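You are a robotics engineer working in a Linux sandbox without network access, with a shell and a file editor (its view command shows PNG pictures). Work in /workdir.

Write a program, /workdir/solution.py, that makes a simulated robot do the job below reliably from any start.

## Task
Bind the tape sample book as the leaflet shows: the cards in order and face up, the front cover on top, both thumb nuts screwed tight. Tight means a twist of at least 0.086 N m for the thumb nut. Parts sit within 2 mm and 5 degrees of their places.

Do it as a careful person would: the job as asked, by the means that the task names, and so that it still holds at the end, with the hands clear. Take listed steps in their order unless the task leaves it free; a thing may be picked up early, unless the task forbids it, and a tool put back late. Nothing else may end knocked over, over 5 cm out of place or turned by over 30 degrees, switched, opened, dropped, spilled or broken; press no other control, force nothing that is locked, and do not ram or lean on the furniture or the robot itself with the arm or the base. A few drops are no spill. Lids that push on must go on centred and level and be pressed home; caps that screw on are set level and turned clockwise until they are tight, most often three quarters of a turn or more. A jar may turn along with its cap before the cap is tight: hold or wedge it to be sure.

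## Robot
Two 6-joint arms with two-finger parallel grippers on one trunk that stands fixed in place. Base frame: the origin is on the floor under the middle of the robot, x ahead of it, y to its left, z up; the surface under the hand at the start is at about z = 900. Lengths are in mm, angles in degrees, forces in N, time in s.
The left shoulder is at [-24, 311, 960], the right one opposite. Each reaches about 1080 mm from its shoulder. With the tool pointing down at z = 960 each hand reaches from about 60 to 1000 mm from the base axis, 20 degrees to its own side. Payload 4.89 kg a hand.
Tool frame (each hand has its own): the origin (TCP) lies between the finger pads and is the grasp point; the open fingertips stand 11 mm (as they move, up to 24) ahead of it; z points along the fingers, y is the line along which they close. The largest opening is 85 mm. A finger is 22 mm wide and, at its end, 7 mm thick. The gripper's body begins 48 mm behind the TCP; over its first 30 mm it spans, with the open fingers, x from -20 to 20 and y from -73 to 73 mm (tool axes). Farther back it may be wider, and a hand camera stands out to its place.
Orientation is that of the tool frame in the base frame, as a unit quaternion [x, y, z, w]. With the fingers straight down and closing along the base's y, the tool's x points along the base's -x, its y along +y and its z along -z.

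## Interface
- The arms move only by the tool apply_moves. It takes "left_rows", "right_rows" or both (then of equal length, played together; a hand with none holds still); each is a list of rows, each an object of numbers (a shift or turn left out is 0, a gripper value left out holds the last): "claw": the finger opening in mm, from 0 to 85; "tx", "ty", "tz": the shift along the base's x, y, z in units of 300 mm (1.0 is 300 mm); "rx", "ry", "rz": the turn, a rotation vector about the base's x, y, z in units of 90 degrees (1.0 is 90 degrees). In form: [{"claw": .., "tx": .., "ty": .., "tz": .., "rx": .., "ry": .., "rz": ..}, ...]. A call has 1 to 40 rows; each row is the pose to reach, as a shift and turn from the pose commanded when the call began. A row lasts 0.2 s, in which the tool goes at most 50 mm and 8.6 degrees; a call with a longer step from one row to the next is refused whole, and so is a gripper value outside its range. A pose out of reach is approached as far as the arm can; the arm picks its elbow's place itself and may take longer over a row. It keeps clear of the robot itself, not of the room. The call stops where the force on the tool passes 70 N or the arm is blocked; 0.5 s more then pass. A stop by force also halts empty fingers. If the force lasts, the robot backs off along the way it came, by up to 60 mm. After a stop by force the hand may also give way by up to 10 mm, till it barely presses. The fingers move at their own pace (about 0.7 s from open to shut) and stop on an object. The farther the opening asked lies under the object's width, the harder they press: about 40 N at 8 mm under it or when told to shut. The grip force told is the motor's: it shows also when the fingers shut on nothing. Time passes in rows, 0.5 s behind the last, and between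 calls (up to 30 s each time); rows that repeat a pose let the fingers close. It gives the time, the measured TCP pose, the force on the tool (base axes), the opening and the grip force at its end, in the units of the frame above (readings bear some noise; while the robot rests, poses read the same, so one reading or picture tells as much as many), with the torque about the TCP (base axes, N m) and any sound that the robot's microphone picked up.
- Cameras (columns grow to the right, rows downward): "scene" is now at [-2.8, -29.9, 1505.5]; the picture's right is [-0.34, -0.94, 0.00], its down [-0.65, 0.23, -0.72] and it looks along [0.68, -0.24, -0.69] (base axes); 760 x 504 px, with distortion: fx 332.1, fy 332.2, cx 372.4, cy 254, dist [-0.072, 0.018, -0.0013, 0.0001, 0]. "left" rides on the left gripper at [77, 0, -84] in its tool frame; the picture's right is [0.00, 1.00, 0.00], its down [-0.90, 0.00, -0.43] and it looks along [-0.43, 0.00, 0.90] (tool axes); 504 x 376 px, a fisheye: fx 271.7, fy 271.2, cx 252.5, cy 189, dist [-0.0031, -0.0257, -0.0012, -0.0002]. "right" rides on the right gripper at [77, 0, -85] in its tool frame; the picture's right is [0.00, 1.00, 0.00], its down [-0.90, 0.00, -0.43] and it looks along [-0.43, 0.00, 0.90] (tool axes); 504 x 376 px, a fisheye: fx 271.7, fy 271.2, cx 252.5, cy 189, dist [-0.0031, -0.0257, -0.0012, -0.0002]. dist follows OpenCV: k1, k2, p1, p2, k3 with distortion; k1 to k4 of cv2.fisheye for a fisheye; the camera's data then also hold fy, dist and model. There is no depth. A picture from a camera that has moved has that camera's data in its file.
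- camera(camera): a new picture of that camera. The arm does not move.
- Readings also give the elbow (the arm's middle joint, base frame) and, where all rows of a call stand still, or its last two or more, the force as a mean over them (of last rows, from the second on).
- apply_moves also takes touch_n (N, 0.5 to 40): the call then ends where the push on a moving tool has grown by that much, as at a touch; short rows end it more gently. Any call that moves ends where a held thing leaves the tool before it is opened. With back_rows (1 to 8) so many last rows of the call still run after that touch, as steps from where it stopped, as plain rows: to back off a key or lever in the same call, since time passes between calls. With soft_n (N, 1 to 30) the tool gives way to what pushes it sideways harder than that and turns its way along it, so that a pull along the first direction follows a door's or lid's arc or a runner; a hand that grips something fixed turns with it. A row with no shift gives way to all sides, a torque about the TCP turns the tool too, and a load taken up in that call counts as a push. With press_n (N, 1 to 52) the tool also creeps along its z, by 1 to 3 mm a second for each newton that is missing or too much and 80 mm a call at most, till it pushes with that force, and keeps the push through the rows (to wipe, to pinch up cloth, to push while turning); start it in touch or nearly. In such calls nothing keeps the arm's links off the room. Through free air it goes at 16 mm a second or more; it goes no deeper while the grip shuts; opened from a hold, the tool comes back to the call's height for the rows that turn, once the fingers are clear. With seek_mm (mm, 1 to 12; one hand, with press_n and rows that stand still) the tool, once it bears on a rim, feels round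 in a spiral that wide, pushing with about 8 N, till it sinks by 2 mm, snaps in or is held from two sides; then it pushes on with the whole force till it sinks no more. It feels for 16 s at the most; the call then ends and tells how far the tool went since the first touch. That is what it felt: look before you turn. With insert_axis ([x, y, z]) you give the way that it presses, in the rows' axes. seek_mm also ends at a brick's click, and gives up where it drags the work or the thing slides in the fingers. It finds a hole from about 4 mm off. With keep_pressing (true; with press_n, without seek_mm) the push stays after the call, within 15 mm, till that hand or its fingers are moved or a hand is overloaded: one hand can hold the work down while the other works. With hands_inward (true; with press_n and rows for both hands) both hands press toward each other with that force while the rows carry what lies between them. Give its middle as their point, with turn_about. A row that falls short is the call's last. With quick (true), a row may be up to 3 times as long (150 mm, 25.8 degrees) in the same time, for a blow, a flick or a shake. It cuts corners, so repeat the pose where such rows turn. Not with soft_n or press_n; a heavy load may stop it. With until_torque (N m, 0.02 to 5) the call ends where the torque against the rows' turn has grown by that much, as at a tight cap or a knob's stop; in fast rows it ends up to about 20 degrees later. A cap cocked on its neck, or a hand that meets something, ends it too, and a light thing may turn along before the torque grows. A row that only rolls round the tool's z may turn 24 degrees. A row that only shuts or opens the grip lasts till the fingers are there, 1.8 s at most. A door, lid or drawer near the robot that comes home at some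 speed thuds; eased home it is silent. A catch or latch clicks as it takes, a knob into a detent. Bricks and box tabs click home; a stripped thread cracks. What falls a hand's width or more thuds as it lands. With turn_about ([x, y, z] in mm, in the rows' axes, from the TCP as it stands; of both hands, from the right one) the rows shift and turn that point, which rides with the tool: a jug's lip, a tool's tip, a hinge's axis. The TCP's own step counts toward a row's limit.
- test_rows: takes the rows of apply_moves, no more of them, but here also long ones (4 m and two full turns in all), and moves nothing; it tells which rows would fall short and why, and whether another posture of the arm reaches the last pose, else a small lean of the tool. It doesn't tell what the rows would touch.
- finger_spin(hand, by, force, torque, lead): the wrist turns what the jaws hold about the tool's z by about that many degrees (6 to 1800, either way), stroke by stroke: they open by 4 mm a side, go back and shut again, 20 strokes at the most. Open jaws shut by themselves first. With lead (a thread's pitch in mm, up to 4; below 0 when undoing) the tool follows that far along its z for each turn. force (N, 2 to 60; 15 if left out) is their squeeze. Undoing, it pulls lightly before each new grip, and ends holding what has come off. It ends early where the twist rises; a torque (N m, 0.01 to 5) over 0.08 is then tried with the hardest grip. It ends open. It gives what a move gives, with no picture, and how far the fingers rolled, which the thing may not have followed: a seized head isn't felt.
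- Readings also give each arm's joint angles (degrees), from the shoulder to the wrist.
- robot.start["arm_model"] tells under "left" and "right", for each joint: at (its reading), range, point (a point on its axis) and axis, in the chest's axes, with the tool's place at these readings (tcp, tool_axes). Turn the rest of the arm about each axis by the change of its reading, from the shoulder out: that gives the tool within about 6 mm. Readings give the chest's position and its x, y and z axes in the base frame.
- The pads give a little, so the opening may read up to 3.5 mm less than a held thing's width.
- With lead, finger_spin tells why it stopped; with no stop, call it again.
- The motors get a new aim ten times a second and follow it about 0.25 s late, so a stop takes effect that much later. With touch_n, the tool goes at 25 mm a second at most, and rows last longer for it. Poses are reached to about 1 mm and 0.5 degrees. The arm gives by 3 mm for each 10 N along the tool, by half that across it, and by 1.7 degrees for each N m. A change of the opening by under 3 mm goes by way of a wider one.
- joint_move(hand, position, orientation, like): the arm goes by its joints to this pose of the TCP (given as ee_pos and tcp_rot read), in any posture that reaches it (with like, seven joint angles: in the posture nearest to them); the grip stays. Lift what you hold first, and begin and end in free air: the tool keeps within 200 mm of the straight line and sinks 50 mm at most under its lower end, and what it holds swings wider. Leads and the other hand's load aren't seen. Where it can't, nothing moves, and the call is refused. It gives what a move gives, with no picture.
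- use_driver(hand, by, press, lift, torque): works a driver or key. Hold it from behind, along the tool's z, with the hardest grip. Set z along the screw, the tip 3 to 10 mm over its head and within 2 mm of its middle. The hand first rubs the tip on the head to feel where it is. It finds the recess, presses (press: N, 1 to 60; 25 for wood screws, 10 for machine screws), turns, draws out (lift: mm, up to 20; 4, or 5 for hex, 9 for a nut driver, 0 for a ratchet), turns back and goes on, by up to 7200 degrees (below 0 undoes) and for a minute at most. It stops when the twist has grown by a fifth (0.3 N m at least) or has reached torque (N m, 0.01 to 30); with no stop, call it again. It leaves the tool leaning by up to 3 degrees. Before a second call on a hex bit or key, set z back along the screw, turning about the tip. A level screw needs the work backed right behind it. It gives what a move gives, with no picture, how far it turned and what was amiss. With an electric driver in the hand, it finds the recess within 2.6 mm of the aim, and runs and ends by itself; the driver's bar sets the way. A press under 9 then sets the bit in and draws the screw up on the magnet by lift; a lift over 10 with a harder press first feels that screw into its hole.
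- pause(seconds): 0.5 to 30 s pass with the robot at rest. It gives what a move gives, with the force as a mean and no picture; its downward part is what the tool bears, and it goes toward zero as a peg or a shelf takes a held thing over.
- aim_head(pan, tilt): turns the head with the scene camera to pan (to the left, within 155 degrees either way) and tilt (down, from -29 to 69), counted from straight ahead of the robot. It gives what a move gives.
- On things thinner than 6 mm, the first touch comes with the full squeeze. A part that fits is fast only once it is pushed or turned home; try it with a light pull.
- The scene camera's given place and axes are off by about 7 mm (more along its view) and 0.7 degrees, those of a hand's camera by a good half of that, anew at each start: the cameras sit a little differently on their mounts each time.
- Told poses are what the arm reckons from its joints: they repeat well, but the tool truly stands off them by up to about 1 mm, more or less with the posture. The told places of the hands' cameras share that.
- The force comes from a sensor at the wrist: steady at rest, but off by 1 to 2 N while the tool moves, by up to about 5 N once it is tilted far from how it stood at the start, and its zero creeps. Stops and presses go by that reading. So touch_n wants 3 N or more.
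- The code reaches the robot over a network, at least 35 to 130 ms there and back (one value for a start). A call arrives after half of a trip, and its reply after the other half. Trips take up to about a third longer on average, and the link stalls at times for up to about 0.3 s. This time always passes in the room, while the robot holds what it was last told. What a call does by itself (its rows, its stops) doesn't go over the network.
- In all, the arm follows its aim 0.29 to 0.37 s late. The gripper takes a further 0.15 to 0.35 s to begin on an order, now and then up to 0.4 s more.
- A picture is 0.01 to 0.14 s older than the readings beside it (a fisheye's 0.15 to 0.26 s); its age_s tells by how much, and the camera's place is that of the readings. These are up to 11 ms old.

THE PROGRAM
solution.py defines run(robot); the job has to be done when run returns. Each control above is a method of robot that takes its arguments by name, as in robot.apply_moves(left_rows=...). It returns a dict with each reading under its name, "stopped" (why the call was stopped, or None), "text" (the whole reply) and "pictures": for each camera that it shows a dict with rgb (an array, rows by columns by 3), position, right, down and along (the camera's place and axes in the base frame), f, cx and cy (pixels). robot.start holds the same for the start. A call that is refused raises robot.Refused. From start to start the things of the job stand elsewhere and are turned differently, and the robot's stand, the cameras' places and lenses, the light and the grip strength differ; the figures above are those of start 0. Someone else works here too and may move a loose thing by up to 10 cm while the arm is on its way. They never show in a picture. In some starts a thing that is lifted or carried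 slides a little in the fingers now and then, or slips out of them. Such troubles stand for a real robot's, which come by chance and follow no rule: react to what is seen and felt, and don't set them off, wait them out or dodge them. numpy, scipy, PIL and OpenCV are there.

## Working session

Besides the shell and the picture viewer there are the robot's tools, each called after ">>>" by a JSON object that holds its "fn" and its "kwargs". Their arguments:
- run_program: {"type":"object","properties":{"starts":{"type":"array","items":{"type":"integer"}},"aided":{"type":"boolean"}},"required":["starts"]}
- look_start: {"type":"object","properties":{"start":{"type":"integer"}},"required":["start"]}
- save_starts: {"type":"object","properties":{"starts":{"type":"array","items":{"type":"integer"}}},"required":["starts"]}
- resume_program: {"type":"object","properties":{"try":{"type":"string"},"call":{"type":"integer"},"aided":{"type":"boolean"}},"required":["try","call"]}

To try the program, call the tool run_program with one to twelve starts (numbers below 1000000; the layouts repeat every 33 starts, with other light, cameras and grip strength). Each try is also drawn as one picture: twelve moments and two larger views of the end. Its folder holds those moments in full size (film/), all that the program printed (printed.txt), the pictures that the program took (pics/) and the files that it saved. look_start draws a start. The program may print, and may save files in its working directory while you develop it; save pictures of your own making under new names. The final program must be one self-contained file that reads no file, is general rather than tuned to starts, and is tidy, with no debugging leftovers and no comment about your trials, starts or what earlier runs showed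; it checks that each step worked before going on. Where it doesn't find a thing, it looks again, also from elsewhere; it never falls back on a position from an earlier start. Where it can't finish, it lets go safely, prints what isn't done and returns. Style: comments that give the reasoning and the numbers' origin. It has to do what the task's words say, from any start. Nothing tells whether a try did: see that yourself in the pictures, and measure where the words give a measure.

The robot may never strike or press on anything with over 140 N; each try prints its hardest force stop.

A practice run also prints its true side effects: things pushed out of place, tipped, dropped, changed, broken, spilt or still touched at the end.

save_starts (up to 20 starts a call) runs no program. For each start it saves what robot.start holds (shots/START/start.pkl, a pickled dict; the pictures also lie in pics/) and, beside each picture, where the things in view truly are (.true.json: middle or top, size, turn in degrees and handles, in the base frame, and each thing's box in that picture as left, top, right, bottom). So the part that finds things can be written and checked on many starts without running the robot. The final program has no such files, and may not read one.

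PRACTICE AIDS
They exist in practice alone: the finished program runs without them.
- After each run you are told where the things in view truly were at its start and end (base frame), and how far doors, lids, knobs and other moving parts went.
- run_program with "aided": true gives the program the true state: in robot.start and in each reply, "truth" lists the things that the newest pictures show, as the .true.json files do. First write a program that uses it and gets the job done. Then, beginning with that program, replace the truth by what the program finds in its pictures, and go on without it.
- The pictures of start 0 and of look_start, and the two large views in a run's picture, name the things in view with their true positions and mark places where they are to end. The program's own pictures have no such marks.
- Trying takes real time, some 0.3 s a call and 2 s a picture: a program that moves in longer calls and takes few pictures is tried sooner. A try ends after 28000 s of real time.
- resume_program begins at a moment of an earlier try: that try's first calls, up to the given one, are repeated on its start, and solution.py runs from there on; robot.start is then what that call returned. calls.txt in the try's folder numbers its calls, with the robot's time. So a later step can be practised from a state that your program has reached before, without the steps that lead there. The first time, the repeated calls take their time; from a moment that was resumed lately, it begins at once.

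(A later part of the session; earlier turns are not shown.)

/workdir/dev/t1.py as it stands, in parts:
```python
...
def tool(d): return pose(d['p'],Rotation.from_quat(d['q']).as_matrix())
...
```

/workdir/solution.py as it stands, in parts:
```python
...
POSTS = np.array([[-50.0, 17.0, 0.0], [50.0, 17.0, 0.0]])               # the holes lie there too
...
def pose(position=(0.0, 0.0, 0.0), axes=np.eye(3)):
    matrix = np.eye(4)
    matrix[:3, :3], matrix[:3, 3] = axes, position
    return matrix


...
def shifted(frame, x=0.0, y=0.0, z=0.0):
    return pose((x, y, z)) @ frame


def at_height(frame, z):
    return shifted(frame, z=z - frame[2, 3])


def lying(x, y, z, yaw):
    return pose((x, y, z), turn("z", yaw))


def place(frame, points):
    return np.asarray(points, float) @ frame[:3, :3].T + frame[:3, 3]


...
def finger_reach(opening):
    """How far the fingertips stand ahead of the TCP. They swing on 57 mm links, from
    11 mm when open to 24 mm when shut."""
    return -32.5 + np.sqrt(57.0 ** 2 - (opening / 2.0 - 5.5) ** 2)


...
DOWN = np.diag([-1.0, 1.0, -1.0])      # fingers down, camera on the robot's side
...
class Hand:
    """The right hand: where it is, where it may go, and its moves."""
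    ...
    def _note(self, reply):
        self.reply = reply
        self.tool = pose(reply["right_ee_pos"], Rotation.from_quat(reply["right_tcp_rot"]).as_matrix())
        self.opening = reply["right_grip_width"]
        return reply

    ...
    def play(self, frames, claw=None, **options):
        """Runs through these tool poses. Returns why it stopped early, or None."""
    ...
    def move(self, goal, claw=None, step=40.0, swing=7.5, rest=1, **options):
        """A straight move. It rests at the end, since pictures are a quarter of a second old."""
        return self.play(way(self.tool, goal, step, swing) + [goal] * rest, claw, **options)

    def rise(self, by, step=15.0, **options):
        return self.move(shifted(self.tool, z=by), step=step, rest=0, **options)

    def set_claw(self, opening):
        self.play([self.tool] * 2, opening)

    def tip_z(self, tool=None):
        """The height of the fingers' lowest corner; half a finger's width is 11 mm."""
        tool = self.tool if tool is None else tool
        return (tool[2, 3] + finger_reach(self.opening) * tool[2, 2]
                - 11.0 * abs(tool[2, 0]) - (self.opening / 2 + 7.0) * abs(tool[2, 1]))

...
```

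```bash
cd /workdir && cat > dev/exp4.py <<'EOF'

import pickle
def say(hand, tag):
    r = hand.reply
    print(tag, 't', r['time_s'], 'p', r['right_ee_pos'], 'tip %.1f' % hand.tip_z(), 'F', r['right_ft_force'], 'M', r['right_moment'], 'w', r['right_grip_width'], r['right_finger_force'], 'j6', r['right_joint angles'][-1], 'stop', (r['stopped'] or '')[:90])
D = []
def shot(hand, tag):
    r = hand.robot.camera(camera='right')
    D.append(dict(name=tag, pic=r['pictures']['right'], tool=hand.tool, w=hand.opening, truth=r.get('truth')))
    pickle.dump(D, open('D.pkl', 'wb'))
    T = r['truth']
    T = T['things'] if isinstance(T, dict) else T
    print('   ', tag, [(t['name'][:5], t['centre'], t['yaw'], t['tilt']) for t in T if t['name'] in ('thumb nut', 'back cover', 'front cover')])
    return T
def run(robot):
    hand = Hand(robot)
    hand.move(pose((640, -200, 1020), DOWN), claw=85)
    T = shot(hand, 'over')
    nut = [t for t in T if t['name'] == 'thumb nut'][0]['centre']
    book = lying(640.2, -269.5, 929, 179.5)
    post = place(book, POSTS)[0]
    hand.move(pose((nut[0], nut[1], 960), DOWN), claw=85)
    shot(hand, 'nut960')
    hand.move(pose((nut[0], nut[1], 940), DOWN), claw=36)
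    shot(hand, 'nut940')
    z = 903 + finger_reach(18)
    hand.move(pose((nut[0], nut[1], z), DOWN), step=5)
    say(hand, 'down')
    shot(hand, 'around')
    hand.set_claw(12)
    say(hand, 'grip')
    shot(hand, 'gripped')
    hand.move(at_height(hand.tool, z + 50))
    shot(hand, 'lifted')
    hand.move(pose((post[0], post[1], z + 50), DOWN))
    shot(hand, 'above50')
    hand.move(pose((post[0], post[1], z + 41), DOWN))
    shot(hand, 'above41')
    say(hand, 'hover')
    hand.move(pose((post[0], post[1], z + 29), DOWN), step=1, touch_n=4, rest=0)
    say(hand, 'touch')
    shot(hand, 'touch')
    hand.play([hand.tool] * 5, press_n=6, seek_mm=3)
    say(hand, 'seek'); print(hand.reply['text'][:600])
    shot(hand, 'seek')
    for i in range(3):
        r = hand._note(robot.finger_spin(hand='right', by=720, lead=0.8, force=15, torque=0.13))
        say(hand, 'spin'); print(r['text'][:400]); print([k for k in r])
        shot(hand, 'spin')
    hand.move(shifted(hand.tool, z=30), claw=50)
    shot(hand, 'end')
EOF
cat src/10* src/20* src/30* dev/exp4.py > solution.py
```

```text
(no output)
```

>>> {"fn": "resume_program", "kwargs": {"try": "008_start0", "call": 157, "aided": true}}

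```text
start 0: the program ran to its end; ended at 423 s after 28 calls; force stops 0; side effects: none; picture: runs/009_start0/film.png
truly, at the start (base frame, mm): back cover middle [640.0, -270.0, 918.0], turned 180.0 degrees; red swatch card middle [472.0, -224.0, 915.0], turned 179.0 degrees; orange swatch card middle [813.0, -302.0, 915.0], turned 168.0 degrees; yellow swatch card middle [468.0, -400.0, 915.0], turned 179.0 degrees; green swatch card middle [850.0, -130.0, 915.0], turned 168.0 degrees; blue swatch card middle [474.0, -136.0, 915.0], turned 179.0 degrees; purple swatch card middle [794.0, -388.0, 915.0], turned 168.0 degrees; pink swatch card middle [470.0, -312.0, 915.0], turned 179.0 degrees; front cover middle [831.0, -219.0, 916.0], turned 168.0 degrees; thumb nut middle [598.0, -206.0, 906.0], turned 157.0 degrees; thumb nut middle [676.0, -137.0, 906.0], turned 100.0 degrees; sample book leaflet middle [638.0, -548.0, 1033.0], turned -180.0 degrees; card rest middle [471.0, -269.0, 907.0], turned 179.0 degrees; card rest middle [822.0, -259.0, 907.0], turned 168.0 degrees; top drawer middle [550.0, -275.0, 779.0], slid to 0.0 (shut 0.0, open 475.0)
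truly, at the end (base frame, mm): back cover middle [656.0, -242.0, 918.0], turned 150.0 degrees; red swatch card middle [658.0, -239.0, 905.0], turned 150.0 degrees; orange swatch card middle [658.0, -239.0, 908.0], turned 150.0 degrees; yellow swatch card middle [658.0, -239.0, 911.0], turned 150.0 degrees; green swatch card middle [658.0, -239.0, 914.0], turned 150.0 degrees; blue swatch card middle [658.0, -239.0, 917.0], turned 150.0 degrees; purple swatch card middle [658.0, -239.0, 920.0], turned 150.0 degrees; pink swatch card middle [658.0, -239.0, 923.0], turned 150.0 degrees; front cover middle [657.0, -242.0, 927.0], turned 150.0 degrees; thumb nut middle [691.0, -282.0, 935.0], turned 150.0 degrees; thumb nut middle [676.0, -137.0, 906.0], turned 100.0 degrees; card rest middle [822.0, -259.0, 907.0], turned 168.0 degrees; card rest middle [471.0, -269.0, 907.0], turned 179.0 degrees; top drawer middle [550.0, -275.0, 779.0], slid to 0.0 (shut 0.0, open 475.0); sample book leaflet middle [638.0, -548.0, 1033.0], turned -180.0 degrees; second drawer middle [550.0, -275.0, 635.0], slid to 0.0 (shut 0.0, open 475.0)
truly, parts that move: top drawer slides from 0 (shut) to 475 (open) mm: 0 at the start, 0 to 0 on the way, 0 at the end; second drawer slides from 0 (shut) to 475 (open) mm: 0 at the start, 0 to 0 on the way, 0 at the end
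t 369.9 p [690.6, -283.9, 959.3] tip 935.1 F [0.1, -0.5, -0.1] M [0.04, 0.03, -0.01] w 26.5 0.0 j6 0.3 stop 
time_s: 369.9
left_ee_pos: [349.7, 329.7, 1183.1]
left_tcp_rot: [0.0, 1.0, 0.0, 0.0]
left_ft_force: [-0.4, 0.0, 0.4]
left_mean force: [-0.32, -0.1, 0.4]
left_moment: [0.0, -0.08, -0.03]
left_grip_width: 85.3
left_finger_force: 0.2
left_joint angles: [-8.9, -29.4, 0.0, 105.4, 76.0, 90.0, -9.0]
left_elbow: [-145.0, 381.2, 1329.9]
right_ee_pos: [690.6, -283.9, 959.3]
right_tcp_rot: [0.001, 1.0, 0.001
['stopped', 'text', 'time_s', 'left_ee_pos', 'left_tcp_rot', 'left_ft_force', 'left_mean force', 'left_moment', 'left_grip_width', 'left_finger_force', 'left_joint angles', 'left_elbow', 'right_ee_pos', 'right_tcp_rot', 'right_ft_force', 'right_mean force', 'right_moment', 'right_grip_width', 'right_finger_force', 'right_joint angles', 'right_elbow', 'chest position', 'chest axes', 'head pan, tilt', 'fingers rolled', 'strokes', 'truth', 'pictures']
    spin [('back ', [640.0, -265.0, 918.0], 179.0, 0), ('front', [641.0, -266.0, 927.0], 179.0, 0), ('thumb', [690.0, -284.0, 936.0], 150.0, 0), ('thumb', [676.0, -137.0, 906.0], 100.0, 0)]
spin t 421.1 p [690.9, -284.2, 960.1] tip 935.9 F [-0.7, -0.1, 0.0] M [0.01, -0.09, 0.01] w 26.5 0.0 j6 0.6 stop 
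time_s: 421.1
left_ee_pos: [349.6, 329.7, 1183.1]
left_tcp_rot: [0.0, 1.0, 0.0, 0.0]
left_ft_force: [0.1, -0.4, 0.2]
left_mean force: [-0.15, -0.22, 0.06]
left_moment: [0.06, 0.02, -0.03]
left_grip_width: 85.3
left_finger_force: 0.1
left_joint angles: [-8.9, -29.4, 0.0, 105.4, 76.0, 90.0, -9.0]
left_elbow: [-145.0, 381.2, 1329.9]
right_ee_pos: [690.9, -284.2, 960.1]
right_tcp_rot: [0.003, 1.0, 0.0
['stopped', 'text', 'time_s', 'left_ee_pos', 'left_tcp_rot', 'left_ft_force', 'left_mean force', 'left_moment', 'left_grip_width', 'left_finger_force', 'left_joint angles', 'left_elbow', 'right_ee_pos', 'right_tcp_rot', 'right_ft_force', 'right_mean force', 'right_moment', 'right_grip_width', 'right_finger_force', 'right_joint angles', 'right_elbow', 'chest position', 'chest axes', 'head pan, tilt', 'fingers rolled', 'strokes', 'truth', 'pictures']
    spin [('back ', [656.0, -242.0, 918.0], 150.0, 0), ('front', [657.0, -242.0, 927.0], 150.0, 0), ('thumb', [691.0, -282.0, 935.0], 150.0, 0), ('thumb', [676.0, -137.0, 906.0], 100.0, 0)]
    end [('back ', [656.0, -242.0, 918.0], 150.0, 0), ('front', [657.0, -242.0, 927.0], 150.0, 0), ('thumb', [691.0, -282.0, 935.0], 150.0, 0), ('thumb', [676.0, -137.0, 906.0], 100.0, 0)]
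```

```bash
cd /workdir && grep -v -E "^(left_|time_s|right_ee|right_tcp|\['stopped)" runs/009_start0/printed.txt | cut -c1-260; ls runs/009_start0/pics | grep png; cat runs/009_start0/calls.txt | tail -30
```

```text
    over [('back ', [640.0, -270.0, 918.0], 179.0, 0), ('front', [640.0, -270.0, 926.0], 180.0, 0), ('thumb', [621.0, -110.0, 906.0], 150.0, 0), ('thumb', [676.0, -137.0, 906.0], 100.0, 0)]
    nut960 [('back ', [640.0, -270.0, 918.0], 179.0, 0), ('front', [640.0, -270.0, 926.0], 180.0, 0), ('thumb', [621.0, -110.0, 906.0], 150.0, 0), ('thumb', [676.0, -137.0, 906.0], 100.0, 0)]
    nut940 [('back ', [640.0, -270.0, 918.0], 179.0, 0), ('front', [640.0, -270.0, 926.0], 180.0, 0), ('thumb', [621.0, -110.0, 906.0], 150.0, 0), ('thumb', [676.0, -137.0, 906.0], 100.0, 0)]
down t 240.8 p [621.1, -110.1, 927.8] tip 904.6 F [0.3, -0.1, -0.4] M [0.0, 0.06, -0.03] w 36.5 0.0 j6 16.7 stop 
    around [('back ', [640.0, -270.0, 918.0], 179.0, 0), ('front', [640.0, -270.0, 926.0], 180.0, 0), ('thumb', [621.0, -110.0, 906.0], 150.0, 0), ('thumb', [676.0, -137.0, 906.0], 100.0, 0)]
grip t 243.1 p [621.1, -110.0, 927.8] tip 903.3 F [0.0, -0.3, 0.0] M [0.04, 0.0, -0.02] w 17.3 23.2 j6 16.7 stop 
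    gripped [('back ', [640.0, -270.0, 918.0], 179.0, 0), ('front', [640.0, -270.0, 926.0], 180.0, 0), ('thumb', [621.0, -110.0, 906.0], 149.0, 0), ('thumb', [676.0, -137.0, 906.0], 100.0, 0)]
    lifted [('back ', [640.0, -270.0, 918.0], 179.0, 0), ('front', [640.0, -270.0, 926.0], 180.0, 0), ('thumb', [621.0, -110.0, 956.0], 149.0, 0), ('thumb', [676.0, -137.0, 906.0], 100.0, 0)]
    above50 [('back ', [640.0, -270.0, 918.0], 179.0, 0), ('front', [640.0, -270.0, 926.0], 180.0, 0), ('thumb', [691.0, -286.0, 955.0], 149.0, 0), ('thumb', [676.0, -137.0, 906.0], 100.0, 0)]
    above41 [('back ', [640.0, -270.0, 918.0], 179.0, 0), ('front', [640.0, -270.0, 926.0], 180.0, 0), ('thumb', [690.0, -287.0, 947.0], 149.0, 0), ('thumb', [676.0, -137.0, 906.0], 100.0, 0)]
hover t 248.0 p [689.5, -287.2, 968.7] tip 944.2 F [0.0, -0.2, -0.3] M [-0.01, 0.01, -0.02] w 17.3 23.2 j6 0.2 stop 
touch t 251.1 p [689.9, -287.1, 961.2] tip 936.7 F [0.4, -0.2, 0.6] M [0.07, 0.06, 0.0] w 17.3 23.5 j6 -0.2 stop stopped in row 12 (right hand): the force on the tool changed by as much as was asked; the
    touch [('back ', [640.0, -269.0, 918.0], 180.0, 0), ('front', [641.0, -270.0, 926.0], -180.0, 0), ('thumb', [690.0, -287.0, 940.0], 149.0, 0), ('thumb', [676.0, -137.0, 906.0], 100.0, 0)]
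seek t 268.6 p [690.0, -284.1, 960.9] tip 936.4 F [-1.3, 0.3, 4.6] M [-0.09, -0.04, -0.04] w 17.3 23.2 j6 1.2 stop 
right_ft_force: [-1.3, 0.3, 4.6]
right_mean force: [-0.31, -0.53, 5.66]
right_moment: [-0.09, -0.04, -0.04]
right_grip_width: 17.3
right_finger_force: 23.2
right_joint angles: [0.2, 23.3, 
    seek [('back ', [641.0, -266.0, 918.0], 179.0, 0), ('front', [641.0, -266.0, 926.0], 179.0, 0), ('thumb', [690.0, -284.0, 939.0], 148.0, 0), ('thumb', [676.0, -137.0, 906.0], 100.0, 0)]
spin t 318.9 p [690.4, -283.6, 960.0] tip 935.9 F [-0.1, -0.3, -0.1] M [0.01, 0.01, -0.02] w 26.5 0.0 j6 0.2 stop 
    spin [('back ', [641.0, -264.0, 918.0], 178.0, 0), ('front', [641.0, -265.0, 926.0], 178.0, 0), ('thumb', [690.0, -283.0, 938.0], 149.0, 0), ('thumb', [676.0, -137.0, 906.0], 100.0, 0)]
spin t 369.9 p [690.6, -283.9, 959.3] tip 935.1 F [0.1, -0.5, -0.1] M [0.04, 0.03, -0.01] w 26.5 0.0 j6 0.3 stop 
    spin [('back ', [640.0, -265.0, 918.0], 179.0, 0), ('front', [641.0, -266.0, 927.0], 179.0, 0), ('thumb', [690.0, -284.0, 936.0], 150.0, 0), ('thumb', [676.0, -137.0, 906.0], 100.0, 0)]
spin t 421.1 p [690.9, -284.2, 960.1] tip 935.9 F [-0.7, -0.1, 0.0] M [0.01, -0.09, 0.01] w 26.5 0.0 j6 0.6 stop 
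    spin [('back ', [656.0, -242.0, 918.0], 150.0, 0), ('front', [657.0, -242.0, 927.0], 150.0, 0), ('thumb', [691.0, -282.0, 935.0], 150.0, 0), ('thumb', [676.0, -137.0, 906.0], 100.0, 0)]
    end [('back ', [656.0, -242.0, 918.0], 150.0, 0), ('front', [657.0, -242.0, 927.0], 150.0, 0), ('thumb', [691.0, -282.0, 935.0], 150.0, 0), ('thumb', [676.0, -137.0, 906.0], 100.0, 0)]
188_right.png
191_right.png
193_right.png
195_right.png
197_right.png
199_right.png
201_right.png
203_right.png
206_right.png
209_right.png
212_right.png
215_right.png
218_right.png
220_right.png
156 232.3 s apply_moves
157 233.9 s apply_moves
158 235.6 s apply_moves
159 235.7 s camera
160 237.4 s apply_moves
161 237.4 s camera
162 239.1 s apply_moves
163 239.2 s camera
164 240.8 s apply_moves
165 240.9 s camera
166 243.1 s apply_moves
167 243.2 s camera
168 244.7 s apply_moves
169 244.8 s camera
170 246.9 s apply_moves
171 246.9 s camera
172 248.0 s apply_moves
173 248.1 s camera
174 251.1 s apply_moves
175 251.2 s camera
176 268.6 s apply_moves
177 268.6 s camera
178 318.9 s finger_spin
179 319.0 s camera
180 369.9 s finger_spin
181 369.9 s camera
182 421.1 s finger_spin
183 421.2 s camera
184 422.9 s apply_moves
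185 422.9 s camera
```

```bash
cd /workdir && python3 -c "
import cv2,numpy as np
ns=[191,193,195,197,199,201,203,206,212,220]
ims=[cv2.imread(f'runs/009_start0/pics/{n}_right.png') for n in ns]
ims=[cv2.resize(i[110:350,132:372],None,fx=1.5,fy=1.5,interpolation=cv2.INTER_CUBIC) for i in ims]
cv2.imwrite('/tmp/a.png',np.vstack([np.hstack(ims[:5]),np.hstack(ims[5:])]))
"
```

```text
(no output)
```

View /tmp/a.png

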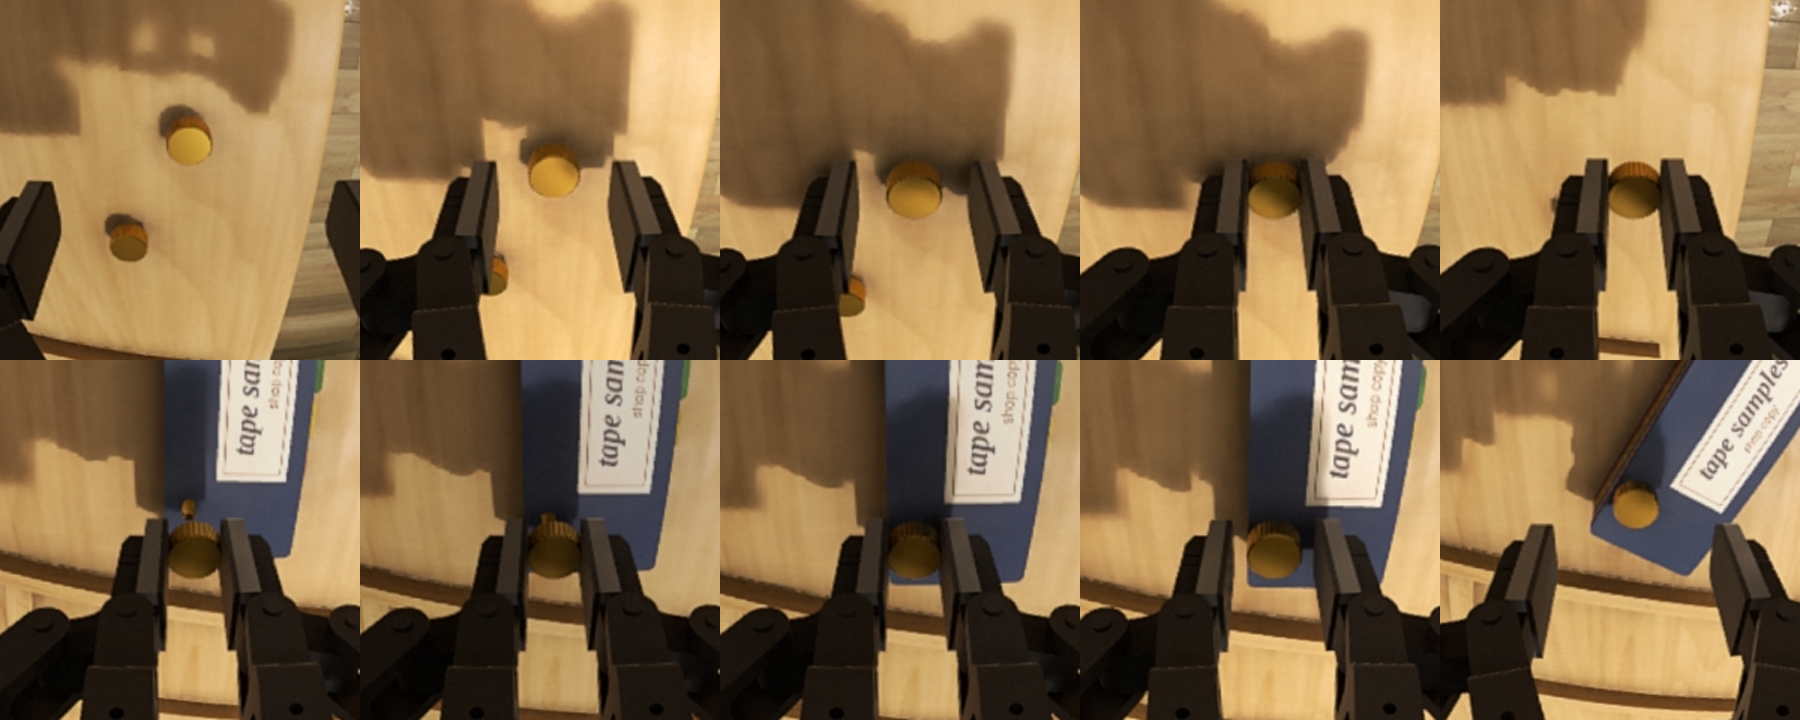

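```bash
cd /workdir && cat > dev/head.py <<'EOF'

import pickle
def say(hand, tag):
    r = hand.reply
    print(tag, 't', r['time_s'], 'p', r['right_ee_pos'], 'tip %.1f' % hand.tip_z(), 'F', r['right_ft_force'], 'M', r['right_moment'], 'w', r['right_grip_width'], r['right_finger_force'], 'j6', r['right_joint angles'][-1], 'stop', (r['stopped'] or '')[:90], r.get('sound', ''), [k for k in r if 'sound' in k or 'heard' in k])
D = []
def shot(hand, tag):
    r = hand.robot.camera(camera='right')
    D.append(dict(name=tag, pic=r['pictures']['right'], tool=hand.tool, w=hand.opening, truth=r.get('truth')))
    pickle.dump(D, open('D.pkl', 'wb'))
    T = r['truth']
    T = T['things'] if isinstance(T, dict) else T
    print('   ', tag, [(t['name'][:5], t['centre'], t['yaw'], t['tilt']) for t in T if t['name'] in ('thumb nut', 'back cover')])
    return T
EOF
cat > dev/exp5.py <<'EOF'
def roll(hand, degrees, per_row, **options):
    n = int(np.ceil(abs(degrees) / per_row))
    for first in range(0, n, 40):
        k = min(40, n - first)
        rows = [{"rz": -degrees / n * (i + 1) / 90} for i in range(k)]
        if hand._note(hand.robot.apply_moves(right_rows=rows, **options))["stopped"]:
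            return hand.reply["stopped"]
def j6(hand): return hand.reply['right_joint angles'][-1]
def run(robot):
    hand = Hand(robot)
    say(hand, 'start')
    total = 0
    for i in range(9):
        a = j6(hand)
        stop = roll(hand, 165 - a, 11, press_n=15, until_torque=0.1)
        total += j6(hand) - a
        say(hand, 'stroke %d' % total)
        shot(hand, 's')
        if stop: break
        hand.set_claw(28)
        roll(hand, -165 - j6(hand), 23)
        hand.set_claw(9)
        say(hand, ' regrip')
    print(hand.reply['text'][-500:])
    for i in range(14):
        roll(hand, 5, 2.5, press_n=25)
        say(hand, 'more')
        if i % 3 == 2: shot(hand, 'm')
    print(hand.reply['text'][-300:])
EOF
cat src/10* src/20* src/30* dev/head.py dev/exp5.py > solution.py
```

```text
(no output)
```

>>> {"fn": "resume_program", "kwargs": {"try": "009_start0", "call": 174, "aided": true}}

```text
start 0: the program ran to its end; ended at 278 s after 25 calls; force stops 0; side effects: book cover is still touched; book nut is still touched; picture: runs/010_start0/film.png
truly, at the start (base frame, mm): back cover middle [640.0, -270.0, 918.0], turned 180.0 degrees; red swatch card middle [472.0, -224.0, 915.0], turned 179.0 degrees; orange swatch card middle [813.0, -302.0, 915.0], turned 168.0 degrees; yellow swatch card middle [468.0, -400.0, 915.0], turned 179.0 degrees; green swatch card middle [850.0, -130.0, 915.0], turned 168.0 degrees; blue swatch card middle [474.0, -136.0, 915.0], turned 179.0 degrees; purple swatch card middle [794.0, -388.0, 915.0], turned 168.0 degrees; pink swatch card middle [470.0, -312.0, 915.0], turned 179.0 degrees; front cover middle [831.0, -219.0, 916.0], turned 168.0 degrees; thumb nut middle [598.0, -206.0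, 906.0], turned 157.0 degrees; thumb nut middle [676.0, -137.0, 906.0], turned 100.0 degrees; sample book leaflet middle [638.0, -548.0, 1033.0], turned -180.0 degrees; card rest middle [471.0, -269.0, 907.0], turned 179.0 degrees; card rest middle [822.0, -259.0, 907.0], turned 168.0 degrees; top drawer middle [550.0, -275.0, 779.0], slid to 0.0 (shut 0.0, open 475.0)
truly, at the end (base frame, mm): back cover middle [640.0, -268.0, 918.0], turned 179.0 degrees; red swatch card middle [641.0, -264.0, 905.0], turned 179.0 degrees; orange swatch card middle [641.0, -264.0, 908.0], turned 179.0 degrees; yellow swatch card middle [641.0, -264.0, 911.0], turned 179.0 degrees; green swatch card middle [641.0, -264.0, 914.0], turned 179.0 degrees; blue swatch card middle [641.0, -264.0, 917.0], turned 179.0 degrees; purple swatch card middle [641.0, -264.0, 920.0], turned 179.0 degrees; pink swatch card middle [641.0, -264.0, 923.0], turned 179.0 degrees; front cover middle [641.0, -268.0, 926.0], turned 179.0 degrees; thumb nut middle [690.0, -286.0, 939.0], turned -91.0 degrees; thumb nut middle [676.0, -137.0, 906.0], turned 100.0 degrees; card rest middle [822.0, -259.0, 907.0], turned 168.0 degrees; top drawer middle [550.0, -275.0, 779.0], slid to 0.0 (shut 0.0, open 475.0); card rest middle [471.0, -269.0, 907.0], turned 179.0 degrees; sample book leaflet middle [638.0, -548.0, 1033.0], turned -180.0 degrees; second drawer middle [550.0, -275.0, 635.0], slid to 0.0 (shut 0.0, open 475.0)
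truly, parts that move: top drawer slides from 0 (shut) to 475 (open) mm: 0 at the start, 0 to 0 on the way, 0 at the end; second drawer slides from 0 (shut) to 475 (open) mm: 0 at the start, 0 to 0 on the way, 0 at the end
, 0.18, 0.1] w 17.3 28.4 j6 -152.5 stop   []
more t 265.4 p [690.4, -286.6, 952.2] tip 927.7 F [-7.5, 0.0, 26.3] M [-0.01, 0.24, 0.12] w 17.3 29.0 j6 -147.3 stop   []
more t 266.4 p [690.4, -286.7, 952.2] tip 927.7 F [-7.4, 0.0, 25.8] M [0.01, 0.24, 0.15] w 17.3 28.7 j6 -142.6 stop   []
    m [('back ', [640.0, -269.0, 918.0], -180.0, 0), ('thumb', [690.0, -286.0, 939.0], -36.0, 0), ('thumb', [676.0, -137.0, 906.0], 100.0, 0)]
more t 267.6 p [690.4, -286.7, 952.2] tip 927.7 F [-7.1, -0.3, 25.9] M [0.06, 0.26, 0.14] w 17.3 28.2 j6 -137.6 stop   []
more t 268.6 p [690.3, -286.7, 952.2] tip 927.7 F [-7.0, 0.2, 26.1] M [-0.03, 0.3, 0.15] w 17.3 28.1 j6 -132.7 stop   []
more t 269.7 p [690.4, -286.8, 952.2] tip 927.7 F [-6.4, -0.1, 23.8] M [0.01, 0.27, 0.12] w 17.3 28.2 j6 -127.7 stop   []
    m [('back ', [640.0, -269.0, 918.0], -180.0, 0), ('thumb', [690.0, -286.0, 939.0], -51.0, 0), ('thumb', [676.0, -137.0, 906.0], 100.0, 0)]
more t 270.8 p [690.3, -286.8, 952.2] tip 927.7 F [-7.0, -0.2, 25.7] M [0.05, 0.27, 0.17] w 17.3 28.3 j6 -122.8 stop   []
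more t 271.9 p [690.3, -286.8, 952.2] tip 927.7 F [-7.0, -0.2, 25.2] M [-0.02, 0.23, 0.16] w 17.3 29.0 j6 -117.6 stop   []
more t 272.9 p [690.2, -287.0, 952.3] tip 927.8 F [-7.1, 0.4, 26.1] M [-0.06, 0.24, 0.17] w 17.3 28.5 j6 -112.6 stop   []
    m [('back ', [640.0, -269.0, 918.0], -180.0, 0), ('thumb', [690.0, -286.0, 939.0], -66.0, 0), ('thumb', [676.0, -137.0, 906.0], 100.0, 0)]
more t 274.1 p [690.2, -287.0, 952.2] tip 927.7 F [-6.4, -0.3, 25.7] M [0.05, 0.34, 0.22] w 17.3 28.3 j6 -107.7 stop   []
more t 275.1 p [690.1, -287.0, 952.2] tip 927.8 F [-7.5, -0.4, 25.5] M [0.05, 0.19, 0.22] w 17.3 28.5 j6 -102.9 stop   []
more t 276.2 p [690.1, -287.0, 952.2] tip 927.7 F [-6.3, -0.1, 25.6] M [0.02, 0.34, 0.21] w 17.3 29.0 j6 -97.8 stop   []
    m [('back ', [640.0, -269.0, 918.0], -180.0, 0), ('thumb', [690.0, -286.0, 939.0], -81.0, 0), ('thumb', [676.0, -137.0, 906.0], 100.0, 0)]
more t 277.4 p [690.2, -286.8, 952.2] tip 927.7 F [-6.1, 0.7, 24.0] M [-0.04, 0.21, 0.21] w 17.3 28.9 j6 -92.9 stop   []
more t 278.4 p [690.3, -286.7, 952.2] tip 927.7 F [-6.8, -0.1, 23.8] M [0.04, 0.15, 0.26] w 17.3 28.7 j6 -87.8 stop   []
joint angles: [0.0, 23.7, 0.0, 89.7, 113.4, 90.1, -87.8]
right_elbow: [230.9, -413.2, 1349.1]
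right joints allow a turn about the tool's z of: [260.0, -80.0]
chest position: [-0.6, 0.1, 960.2]
chest axes: [[1.0, 0.0, 0.0007], [0.0, 1.0, -0.0002], [-0.0007, 0.0002, 1.0]]
head pan, tilt: [-19.8, 43.6]
```

```bash
cd /workdir && cat runs/010_start0/printed.txt | cut -c1-250
```

```text
start t 251.1 p [689.9, -286.9, 961.1] tip 936.6 F [0.4, -0.2, 0.6] M [0.07, 0.06, 0.0] w 17.3 23.0 j6 -0.2 stop stopped in row 12 (right hand): the force on the tool changed by as much as was asked; the  []
stroke 164 t 255.0 p [690.9, -286.9, 953.5] tip 928.9 F [0.0, -1.0, 13.0] M [-0.06, -0.01, 0.01] w 17.3 22.5 j6 164.7 stop   []
    s [('back ', [640.0, -269.0, 918.0], 180.0, 0), ('thumb', [690.0, -286.0, 939.0], -15.0, 0), ('thumb', [676.0, -137.0, 906.0], 100.0, 0)]
 regrip t 262.0 p [690.5, -286.3, 952.3] tip 927.8 F [0.6, 1.8, 11.3] M [0.02, -0.08, -0.01] w 17.3 28.8 j6 -165.0 stop   []
stroke 172 t 263.1 p [690.4, -286.5, 952.3] tip 927.8 F [-0.9, 1.0, 2.1] M [-0.07, 0.0, 0.0] w 17.3 28.6 j6 -157.3 stop stopped in row 3 (right hand): the torque grew by the amount asked; the commanded pose is   []
    s [('back ', [640.0, -269.0, 918.0], -180.0, 0), ('thumb', [690.0, -286.0, 939.0], -22.0, 0), ('thumb', [676.0, -137.0, 906.0], 100.0, 0)]
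0, 2.1]
right_moment: [-0.07, 0.0, 0.0]
right_grip_width: 17.3
right_finger_force: 28.6
right_joint angles: [0.0, 23.5, 0.0, 90.0, 113.8, 90.1, -157.3]
right_elbow: [229.1, -412.9, 1350.0]
right joints allow a turn about the tool's z of: [330.0, -10.0]
chest position: [-0.1, -0.0, 960.0]
chest axes: [[1.0, 0.0, 0.0], [0.0, 1.0, -0.0001], [0.0, 0.0001, 1.0]]
head pan, tilt: [-19.8, 43.6]
stopped in row 3 (right hand): the torque grew by the amount asked; the commanded pose is now the measured one
more t 264.3 p [690.4, -286.6, 952.3] tip 927.8 F [-6.9, -0.6, 21.9] M [0.07, 0.18, 0.1] w 17.3 28.4 j6 -152.5 stop   []
more t 265.4 p [690.4, -286.6, 952.2] tip 927.7 F [-7.5, 0.0, 26.3] M [-0.01, 0.24, 0.12] w 17.3 29.0 j6 -147.3 stop   []
more t 266.4 p [690.4, -286.7, 952.2] tip 927.7 F [-7.4, 0.0, 25.8] M [0.01, 0.24, 0.15] w 17.3 28.7 j6 -142.6 stop   []
    m [('back ', [640.0, -269.0, 918.0], -180.0, 0), ('thumb', [690.0, -286.0, 939.0], -36.0, 0), ('thumb', [676.0, -137.0, 906.0], 100.0, 0)]
more t 267.6 p [690.4, -286.7, 952.2] tip 927.7 F [-7.1, -0.3, 25.9] M [0.06, 0.26, 0.14] w 17.3 28.2 j6 -137.6 stop   []
more t 268.6 p [690.3, -286.7, 952.2] tip 927.7 F [-7.0, 0.2, 26.1] M [-0.03, 0.3, 0.15] w 17.3 28.1 j6 -132.7 stop   []
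more t 269.7 p [690.4, -286.8, 952.2] tip 927.7 F [-6.4, -0.1, 23.8] M [0.01, 0.27, 0.12] w 17.3 28.2 j6 -127.7 stop   []
    m [('back ', [640.0, -269.0, 918.0], -180.0, 0), ('thumb', [690.0, -286.0, 939.0], -51.0, 0), ('thumb', [676.0, -137.0, 906.0], 100.0, 0)]
more t 270.8 p [690.3, -286.8, 952.2] tip 927.7 F [-7.0, -0.2, 25.7] M [0.05, 0.27, 0.17] w 17.3 28.3 j6 -122.8 stop   []
more t 271.9 p [690.3, -286.8, 952.2] tip 927.7 F [-7.0, -0.2, 25.2] M [-0.02, 0.23, 0.16] w 17.3 29.0 j6 -117.6 stop   []
more t 272.9 p [690.2, -287.0, 952.3] tip 927.8 F [-7.1, 0.4, 26.1] M [-0.06, 0.24, 0.17] w 17.3 28.5 j6 -112.6 stop   []
    m [('back ', [640.0, -269.0, 918.0], -180.0, 0), ('thumb', [690.0, -286.0, 939.0], -66.0, 0), ('thumb', [676.0, -137.0, 906.0], 100.0, 0)]
more t 274.1 p [690.2, -287.0, 952.2] tip 927.7 F [-6.4, -0.3, 25.7] M [0.05, 0.34, 0.22] w 17.3 28.3 j6 -107.7 stop   []
more t 275.1 p [690.1, -287.0, 952.2] tip 927.8 F [-7.5, -0.4, 25.5] M [0.05, 0.19, 0.22] w 17.3 28.5 j6 -102.9 stop   []
more t 276.2 p [690.1, -287.0, 952.2] tip 927.7 F [-6.3, -0.1, 25.6] M [0.02, 0.34, 0.21] w 17.3 29.0 j6 -97.8 stop   []
    m [('back ', [640.0, -269.0, 918.0], -180.0, 0), ('thumb', [690.0, -286.0, 939.0], -81.0, 0), ('thumb', [676.0, -137.0, 906.0], 100.0, 0)]
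more t 277.4 p [690.2, -286.8, 952.2] tip 927.7 F [-6.1, 0.7, 24.0] M [-0.04, 0.21, 0.21] w 17.3 28.9 j6 -92.9 stop   []
more t 278.4 p [690.3, -286.7, 952.2] tip 927.7 F [-6.8, -0.1, 23.8] M [0.04, 0.15, 0.26] w 17.3 28.7 j6 -87.8 stop   []
joint angles: [0.0, 23.7, 0.0, 89.7, 113.4, 90.1, -87.8]
right_elbow: [230.9, -413.2, 1349.1]
right joints allow a turn about the tool's z of: [260.0, -80.0]
chest position: [-0.6, 0.1, 960.2]
chest axes: [[1.0, 0.0, 0.0007], [0.0, 1.0, -0.0002], [-0.0007, 0.0002, 1.0]]
head pan, tilt: [-19.8, 43.6]
```

```bash
cd /workdir && cat > dev/head.py <<'EOF'

import pickle
LOG = open('log.txt', 'w')
def log(*a): print(*a, file=LOG, flush=True)
def say(hand, tag):
    r = hand.reply
    log(tag, 't%.0f' % r['time_s'], r['right_ee_pos'], 'tip %.1f' % hand.tip_z(), 'F', r['right_ft_force'], 'Mz', r['right_moment'][2], 'w', r['right_grip_width'], r['right_finger_force'], 'j6', r['right_joint angles'][-1], (r['stopped'] or '')[11:70], [(k, r[k]) for k in r if 'sound' in k or 'heard' in k] or '')
D = []
def shot(hand, tag):
    r = hand.robot.camera(camera='right')
    D.append(dict(name=tag, pic=r['pictures']['right'], tool=hand.tool, w=hand.opening, truth=r.get('truth')))
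    pickle.dump(D, open('D.pkl', 'wb'))
    T = r['truth']
    T = T['things'] if isinstance(T, dict) else T
    log('   ', tag, [(t['name'][:5], t['centre'], t['yaw'], t['tilt']) for t in T if t['name'] == 'back cover' or (t['name'] == 'thumb nut' and t['centre'][2] > 915)])
    return T
def roll(hand, degrees, per_row, rest=0, **options):
    n = int(np.ceil(abs(degrees) / per_row))
    for first in range(0, n, 36):
        k = min(36, n - first)
        rows = [{"rz": -degrees / n * (i + 1) / 90} for i in range(k)]
        if hand._note(hand.robot.apply_moves(right_rows=rows + rows[-1:] * rest, **options))["stopped"]:
            return hand.reply["stopped"]
def j6(hand): return hand.reply['right_joint angles'][-1]
EOF
cat > dev/exp6.py <<'EOF'
def run(robot):
    hand = Hand(robot)
    say(hand, 'start')
    z0 = hand.tool[2, 3]
    hand.set_claw(0)
    say(hand, 'shut')
    for i in range(12):
        hand.move(shifted(hand.tool, z=-1), rest=2)
        say(hand, 'push')
        if hand.tip_z() < 932: break
    shot(hand, 'pushed')
    total = 0
    for i in range(9):
        hand.set_claw(28)
        roll(hand, -165 - j6(hand), 23)
        hand.move(at_height(hand.tool, z0 - total / 360 * .8))
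        hand.set_claw(0)
        say(hand, ' regrip')
        a = j6(hand)
        stop = roll(hand, 165 - a, 10, press_n=7, until_torque=0.1)
        total += j6(hand) - a
        say(hand, 'stroke %d' % total)
        shot(hand, 's')
        if stop: break
    for i in range(15):
        roll(hand, 4, 2, rest=2, press_n=8)
        say(hand, 'more')
        if i % 3 == 2: shot(hand, 'm')
    log(hand.reply['text'][-300:])
EOF
cat src/10* src/20* src/30* dev/head.py dev/exp6.py > solution.py
```

```text
(no output)
```

>>> {"fn": "resume_program", "kwargs": {"try": "009_start0", "call": 174, "aided": true}}

```text
start 0: the program ran to its end; ended at 396 s after 76 calls; force stops 0; side effects: book nut is still touched; picture: runs/011_start0/film.png
truly, at the start (base frame, mm): back cover middle [640.0, -270.0, 918.0], turned 180.0 degrees; red swatch card middle [472.0, -224.0, 915.0], turned 179.0 degrees; orange swatch card middle [813.0, -302.0, 915.0], turned 168.0 degrees; yellow swatch card middle [468.0, -400.0, 915.0], turned 179.0 degrees; green swatch card middle [850.0, -130.0, 915.0], turned 168.0 degrees; blue swatch card middle [474.0, -136.0, 915.0], turned 179.0 degrees; purple swatch card middle [794.0, -388.0, 915.0], turned 168.0 degrees; pink swatch card middle [470.0, -312.0, 915.0], turned 179.0 degrees; front cover middle [831.0, -219.0, 916.0], turned 168.0 degrees; thumb nut middle [598.0, -206.0, 906.0], turned 157.0 degrees; thumb nut middle [676.0, -137.0, 906.0], turned 100.0 degrees; sample book leaflet middle [638.0, -548.0, 1033.0], turned -180.0 degrees; card rest middle [471.0, -269.0, 907.0], turned 179.0 degrees; card rest middle [822.0, -259.0, 907.0], turned 168.0 degrees; top drawer middle [550.0, -275.0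, 779.0], slid to 0.0 (shut 0.0, open 475.0)
truly, at the end (base frame, mm): back cover middle [654.0, -249.0, 918.0], turned 154.0 degrees; red swatch card middle [656.0, -246.0, 905.0], turned 154.0 degrees; orange swatch card middle [655.0, -245.0, 908.0], turned 154.0 degrees; yellow swatch card middle [656.0, -245.0, 911.0], turned 154.0 degrees; green swatch card middle [656.0, -245.0, 914.0], turned 154.0 degrees; blue swatch card middle [656.0, -245.0, 917.0], turned 154.0 degrees; purple swatch card middle [655.0, -245.0, 920.0], turned 154.0 degrees; pink swatch card middle [656.0, -245.0, 923.0], turned 154.0 degrees; front cover middle [654.0, -249.0, 927.0], turned 154.0 degrees; thumb nut middle [691.0, -286.0, 935.0], turned 84.0 degrees; thumb nut middle [676.0, -137.0, 906.0], turned 100.0 degrees; card rest middle [822.0, -259.0, 907.0], turned 168.0 degrees; card rest middle [471.0, -269.0, 907.0], turned 179.0 degrees; top drawer middle [550.0, -275.0, 779.0], slid to 0.0 (shut 0.0, open 475.0); sample book leaflet middle [638.0, -548.0, 1033.0], turned -180.0 degrees; second drawer middle [550.0, -275.0, 635.0], slid to 0.0 (shut 0.0, open 475.0)
truly, parts that move: top drawer slides from 0 (shut) to 475 (open) mm: 0 at the start, 0 to 0 on the way, 0 at the end; second drawer slides from 0 (shut) to 475 (open) mm: 0 at the start, 0 to 0 on the way, 0 at the end
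```

```bash
cd /workdir && cat runs/011_start0/log.txt | cut -c1-200
```

```text
start t251 [689.9, -286.9, 961.1] tip 936.6 F [0.4, -0.2, 0.6] Mz 0.0 w 17.3 23.0 j6 -0.2 row 12 (right hand): the force on the tool changed by as mu 
shut t252 [689.9, -286.9, 961.1] tip 936.7 F [0.3, -0.2, -0.1] Mz -0.02 w 17.3 39.8 j6 -0.2  
push t253 [689.9, -286.9, 961.1] tip 936.7 F [-0.1, -0.2, 2.3] Mz 0.0 w 17.3 39.7 j6 -0.2  
push t255 [689.9, -286.8, 961.0] tip 936.6 F [-0.6, -0.5, 4.5] Mz 0.0 w 17.3 40.2 j6 -0.2  
push t256 [690.0, -286.8, 961.0] tip 936.6 F [-0.4, -0.8, 6.8] Mz 0.01 w 17.3 40.1 j6 -0.2  
push t257 [690.1, -286.8, 961.0] tip 936.6 F [-1.0, -0.5, 8.5] Mz 0.0 w 17.3 39.9 j6 -0.2  
push t258 [690.2, -286.8, 960.9] tip 936.5 F [-1.5, -1.0, 10.9] Mz 0.02 w 17.3 39.6 j6 -0.2  
push t260 [690.4, -286.7, 960.9] tip 936.5 F [-2.0, -1.1, 12.7] Mz 0.01 w 17.3 39.3 j6 -0.2  
push t261 [690.4, -286.6, 960.9] tip 936.4 F [0.0, -1.8, 14.8] Mz 0.01 w 17.3 40.2 j6 -0.2  
push t262 [690.4, -286.5, 960.8] tip 936.3 F [0.1, -1.7, 16.9] Mz 0.01 w 17.3 40.4 j6 -0.2  
push t264 [690.6, -286.7, 960.9] tip 936.4 F [-0.7, -1.9, 19.0] Mz 0.02 w 17.3 39.8 j6 -0.1  
push t265 [690.7, -286.5, 960.8] tip 936.3 F [-1.0, -1.5, 20.5] Mz 0.02 w 17.3 39.8 j6 -0.1  
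push t266 [690.7, -286.6, 960.7] tip 936.2 F [-0.1, 0.2, 22.6] Mz 0.0 w 17.3 39.8 j6 -0.2  
push t267 [690.8, -286.5, 960.5] tip 936.0 F [-0.9, -1.7, 22.7] Mz 0.0 w 17.3 40.2 j6 -0.1  
    pushed [('back ', [641.0, -269.0, 918.0], 180.0, 0), ('thumb', [691.0, -286.0, 939.0], 150.0, 0)]
 regrip t275 [690.1, -286.3, 958.8] tip 934.3 F [0.2, 0.7, -0.7] Mz 0.01 w 17.6 39.9 j6 -165.2  
stroke 330 t282 [689.6, -286.2, 957.8] tip 933.3 F [-3.0, 0.2, 6.4] Mz 0.0 w 17.6 40.4 j6 165.0  
    s [('back ', [641.0, -268.0, 918.0], 180.0, 0), ('thumb', [691.0, -286.0, 939.0], 179.0, 0)]
 regrip t290 [690.1, -286.5, 959.9] tip 935.5 F [0.6, 0.1, 0.3] Mz -0.03 w 17.3 39.8 j6 -164.9  
stroke 659 t298 [689.3, -286.8, 959.0] tip 934.6 F [-0.6, 0.2, 6.1] Mz 0.01 w 17.3 39.9 j6 164.8  
    s [('back ', [640.0, -268.0, 918.0], 179.0, 0), ('thumb', [690.0, -286.0, 938.0], -150.0, 0)]
 regrip t306 [690.0, -286.6, 959.2] tip 934.8 F [0.0, -0.4, 0.1] Mz -0.01 w 17.6 40.1 j6 -164.7  
stroke 989 t313 [690.3, -286.7, 958.5] tip 934.1 F [-1.4, -0.4, 8.2] Mz 0.0 w 17.6 40.1 j6 164.8  
    s [('back ', [640.0, -268.0, 918.0], 179.0, 0), ('thumb', [690.0, -286.0, 937.0], -120.0, 0)]
 regrip t321 [689.8, -286.7, 959.2] tip 934.7 F [0.1, 0.2, -0.4] Mz 0.0 w 17.3 39.8 j6 -165.1  
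stroke 1319 t329 [689.6, -286.6, 958.0] tip 933.6 F [-1.3, -0.3, 5.7] Mz -0.01 w 17.3 39.6 j6 165.0  
    s [('back ', [640.0, -268.0, 918.0], 179.0, 0), ('thumb', [690.0, -286.0, 936.0], -90.0, 0)]
 regrip t337 [689.8, -286.1, 958.2] tip 933.8 F [0.0, 0.1, -0.1] Mz -0.03 w 17.6 39.8 j6 -164.9  
stroke 1649 t344 [689.8, -286.8, 957.3] tip 932.8 F [-0.7, 0.2, 6.5] Mz -0.01 w 17.3 39.9 j6 164.6  
    s [('back ', [640.0, -268.0, 918.0], 179.0, 0), ('thumb', [690.0, -286.0, 936.0], -59.0, 0)]
 regrip t353 [689.6, -286.8, 957.8] tip 933.3 F [-0.1, -0.2, -0.3] Mz -0.02 w 17.6 39.5 j6 -165.1  
stroke 1979 t360 [689.6, -286.8, 957.0] tip 932.5 F [-1.0, -0.6, 6.0] Mz -0.01 w 17.6 39.7 j6 164.9  
    s [('back ', [640.0, -268.0, 918.0], 179.0, 0), ('thumb', [690.0, -286.0, 935.0], -29.0, 0)]
 regrip t368 [689.7, -286.4, 957.0] tip 932.6 F [-0.1, 0.1, -0.5] Mz -0.01 w 17.3 39.1 j6 -164.6  
stroke 2173 t374 [690.6, -287.3, 956.6] tip 932.1 F [-0.2, 0.1, 0.9] Mz -0.09 w 17.3 39.5 j6 29.5 row 20 (right hand): the torque grew by the amount asked; t 
    s [('back ', [640.0, -269.0, 918.0], 180.0, 0), ('thumb', [690.0, -287.0, 935.0], 137.0, 0)]
more t375 [690.5, -287.3, 956.6] tip 932.1 F [-1.2, 0.6, 8.6] Mz 0.04 w 17.3 39.6 j6 33.0  
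more t377 [690.5, -287.3, 956.6] tip 932.0 F [-1.0, -0.1, 8.9] Mz 0.03 w 17.3 39.6 j6 36.9  
more t378 [690.5, -287.4, 956.6] tip 932.1 F [-1.9, 0.0, 8.1] Mz 0.13 w 17.3 40.0 j6 40.9  
    m [('back ', [640.0, -269.0, 918.0], 180.0, 0), ('thumb', [690.0, -287.0, 935.0], 126.0, 0)]
more t380 [690.4, -287.4, 956.6] tip 932.1 F [-0.9, -0.1, 6.4] Mz 0.06 w 17.3 40.2 j6 44.9  
more t381 [690.5, -287.2, 956.5] tip 931.9 F [-1.1, 0.3, 8.6] Mz 0.07 w 17.3 39.8 j6 49.0  
more t383 [690.8, -286.8, 956.5] tip 932.0 F [-1.2, 0.7, 8.8] Mz 0.06 w 17.3 39.1 j6 52.8  
    m [('back ', [641.0, -267.0, 918.0], 178.0, 0), ('thumb', [690.0, -286.0, 935.0], 116.0, 0)]
more t384 [690.8, -286.9, 956.4] tip 931.9 F [0.2, 1.9, 7.1] Mz 0.08 w 17.3 40.0 j6 56.8  
more t386 [691.1, -287.0, 956.4] tip 931.9 F [-0.3, 1.7, 8.0] Mz 0.08 w 17.3 39.6 j6 60.7  
more t387 [691.7, -286.5, 956.1] tip 931.6 F [-0.1, 1.6, 8.3] Mz 0.07 w 17.3 39.6 j6 64.8  
    m [('back ', [644.0, -261.0, 918.0], 171.0, 0), ('thumb', [691.0, -286.0, 935.0], 105.0, 0)]
more t389 [691.5, -286.4, 956.1] tip 931.7 F [-0.2, 1.9, 7.7] Mz 0.06 w 17.3 39.6 j6 69.1  
more t390 [691.8, -286.5, 956.1] tip 931.6 F [0.5, 2.1, 7.8] Mz 0.07 w 17.3 40.1 j6 72.9  
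more t392 [691.4, -286.6, 956.0] tip 931.6 F [-1.2, 1.7, 8.1] Mz 0.08 w 17.3 39.8 j6 76.9  
    m [('back ', [648.0, -255.0, 918.0], 163.0, 0), ('thumb', [691.0, -286.0, 935.0], 95.0, 0)]
more t393 [691.8, -286.7, 955.9] tip 931.5 F [2.4, 0.9, 7.2] Mz 0.11 w 17.3 39.9 j6 80.9  
more t395 [691.5, -286.6, 955.9] tip 931.5 F [-0.7, 1.7, 7.9] Mz 0.07 w 17.3 39.9 j6 85.1  
more t396 [691.0, -287.2, 955.8] tip 931.3 F [2.6, -0.1, 8.5] Mz 0.09 w 17.3 39.8 j6 88.7  
    m [('back ', [654.0, -249.0, 918.0], 154.0, 0), ('thumb', [691.0, -286.0, 935.0], 84.0, 0)]
joint angles: [-0.1, 23.4, 0.0, 89.5, 113.2, 90.1, 88.7]
right_elbow: [229.3, -413.0, 1350.0]
right joints allow a turn about the tool's z of: [80.0, -260.0]
chest position: [-0.2, 0.1, 960.0]
chest axes: [[1.0, 0.0, 0.0001], [0.0, 1.0, -0.0001], [-0.0001, 0.0001, 1.0]]
head pan, tilt: [-19.8, 43.6]
```

```bash
cd /workdir && tail -3 runs/011_start0/calls.txt && cat > dev/exp7.py <<'EOF'
def twist(hand, n=6):
    return np.mean([hand._note(hand.robot.pause(seconds=0.5))['right_moment'][2] for _ in range(n)])
def regrip(hand, z, to=-165):
    hand.set_claw(28)
    hand.move(at_height(hand.tool, z))
    roll(hand, to - j6(hand), 23)
    log('free twist %.3f' % twist(hand))
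    hand.set_claw(0)
def run(robot):
    hand = Hand(robot)
    z = 959.0
    regrip(hand, z)
    for press in (2, 8, 14, 18):
        hand.play([hand.tool] * 2, press_n=min(press, 8))
        for i in range(3):
            roll(hand, 5, 2.5, rest=1, press_n=press)
            say(hand, 'press %d twist %.3f' % (press, twist(hand)))
        shot(hand, 'm')
    regrip(hand, z)
    roll(hand, 120, 4, press_n=5, until_torque=0.12)
    say(hand, 'swing'); shot(hand, 'm')
    for i in range(12):
        roll(hand, 6, 3, rest=1, press_n=5)
        say(hand, 'more twist %.3f' % twist(hand, 3))
        if i % 2: shot(hand, 'm')
    hand.set_claw(30)
    hand.rise(60)
    shot(hand, 'end')
EOF
cat src/10* src/20* src/30* dev/head.py dev/exp7.py > solution.py
```

```text
248 394.7 s apply_moves
249 396.1 s apply_moves
250 396.2 s camera
```

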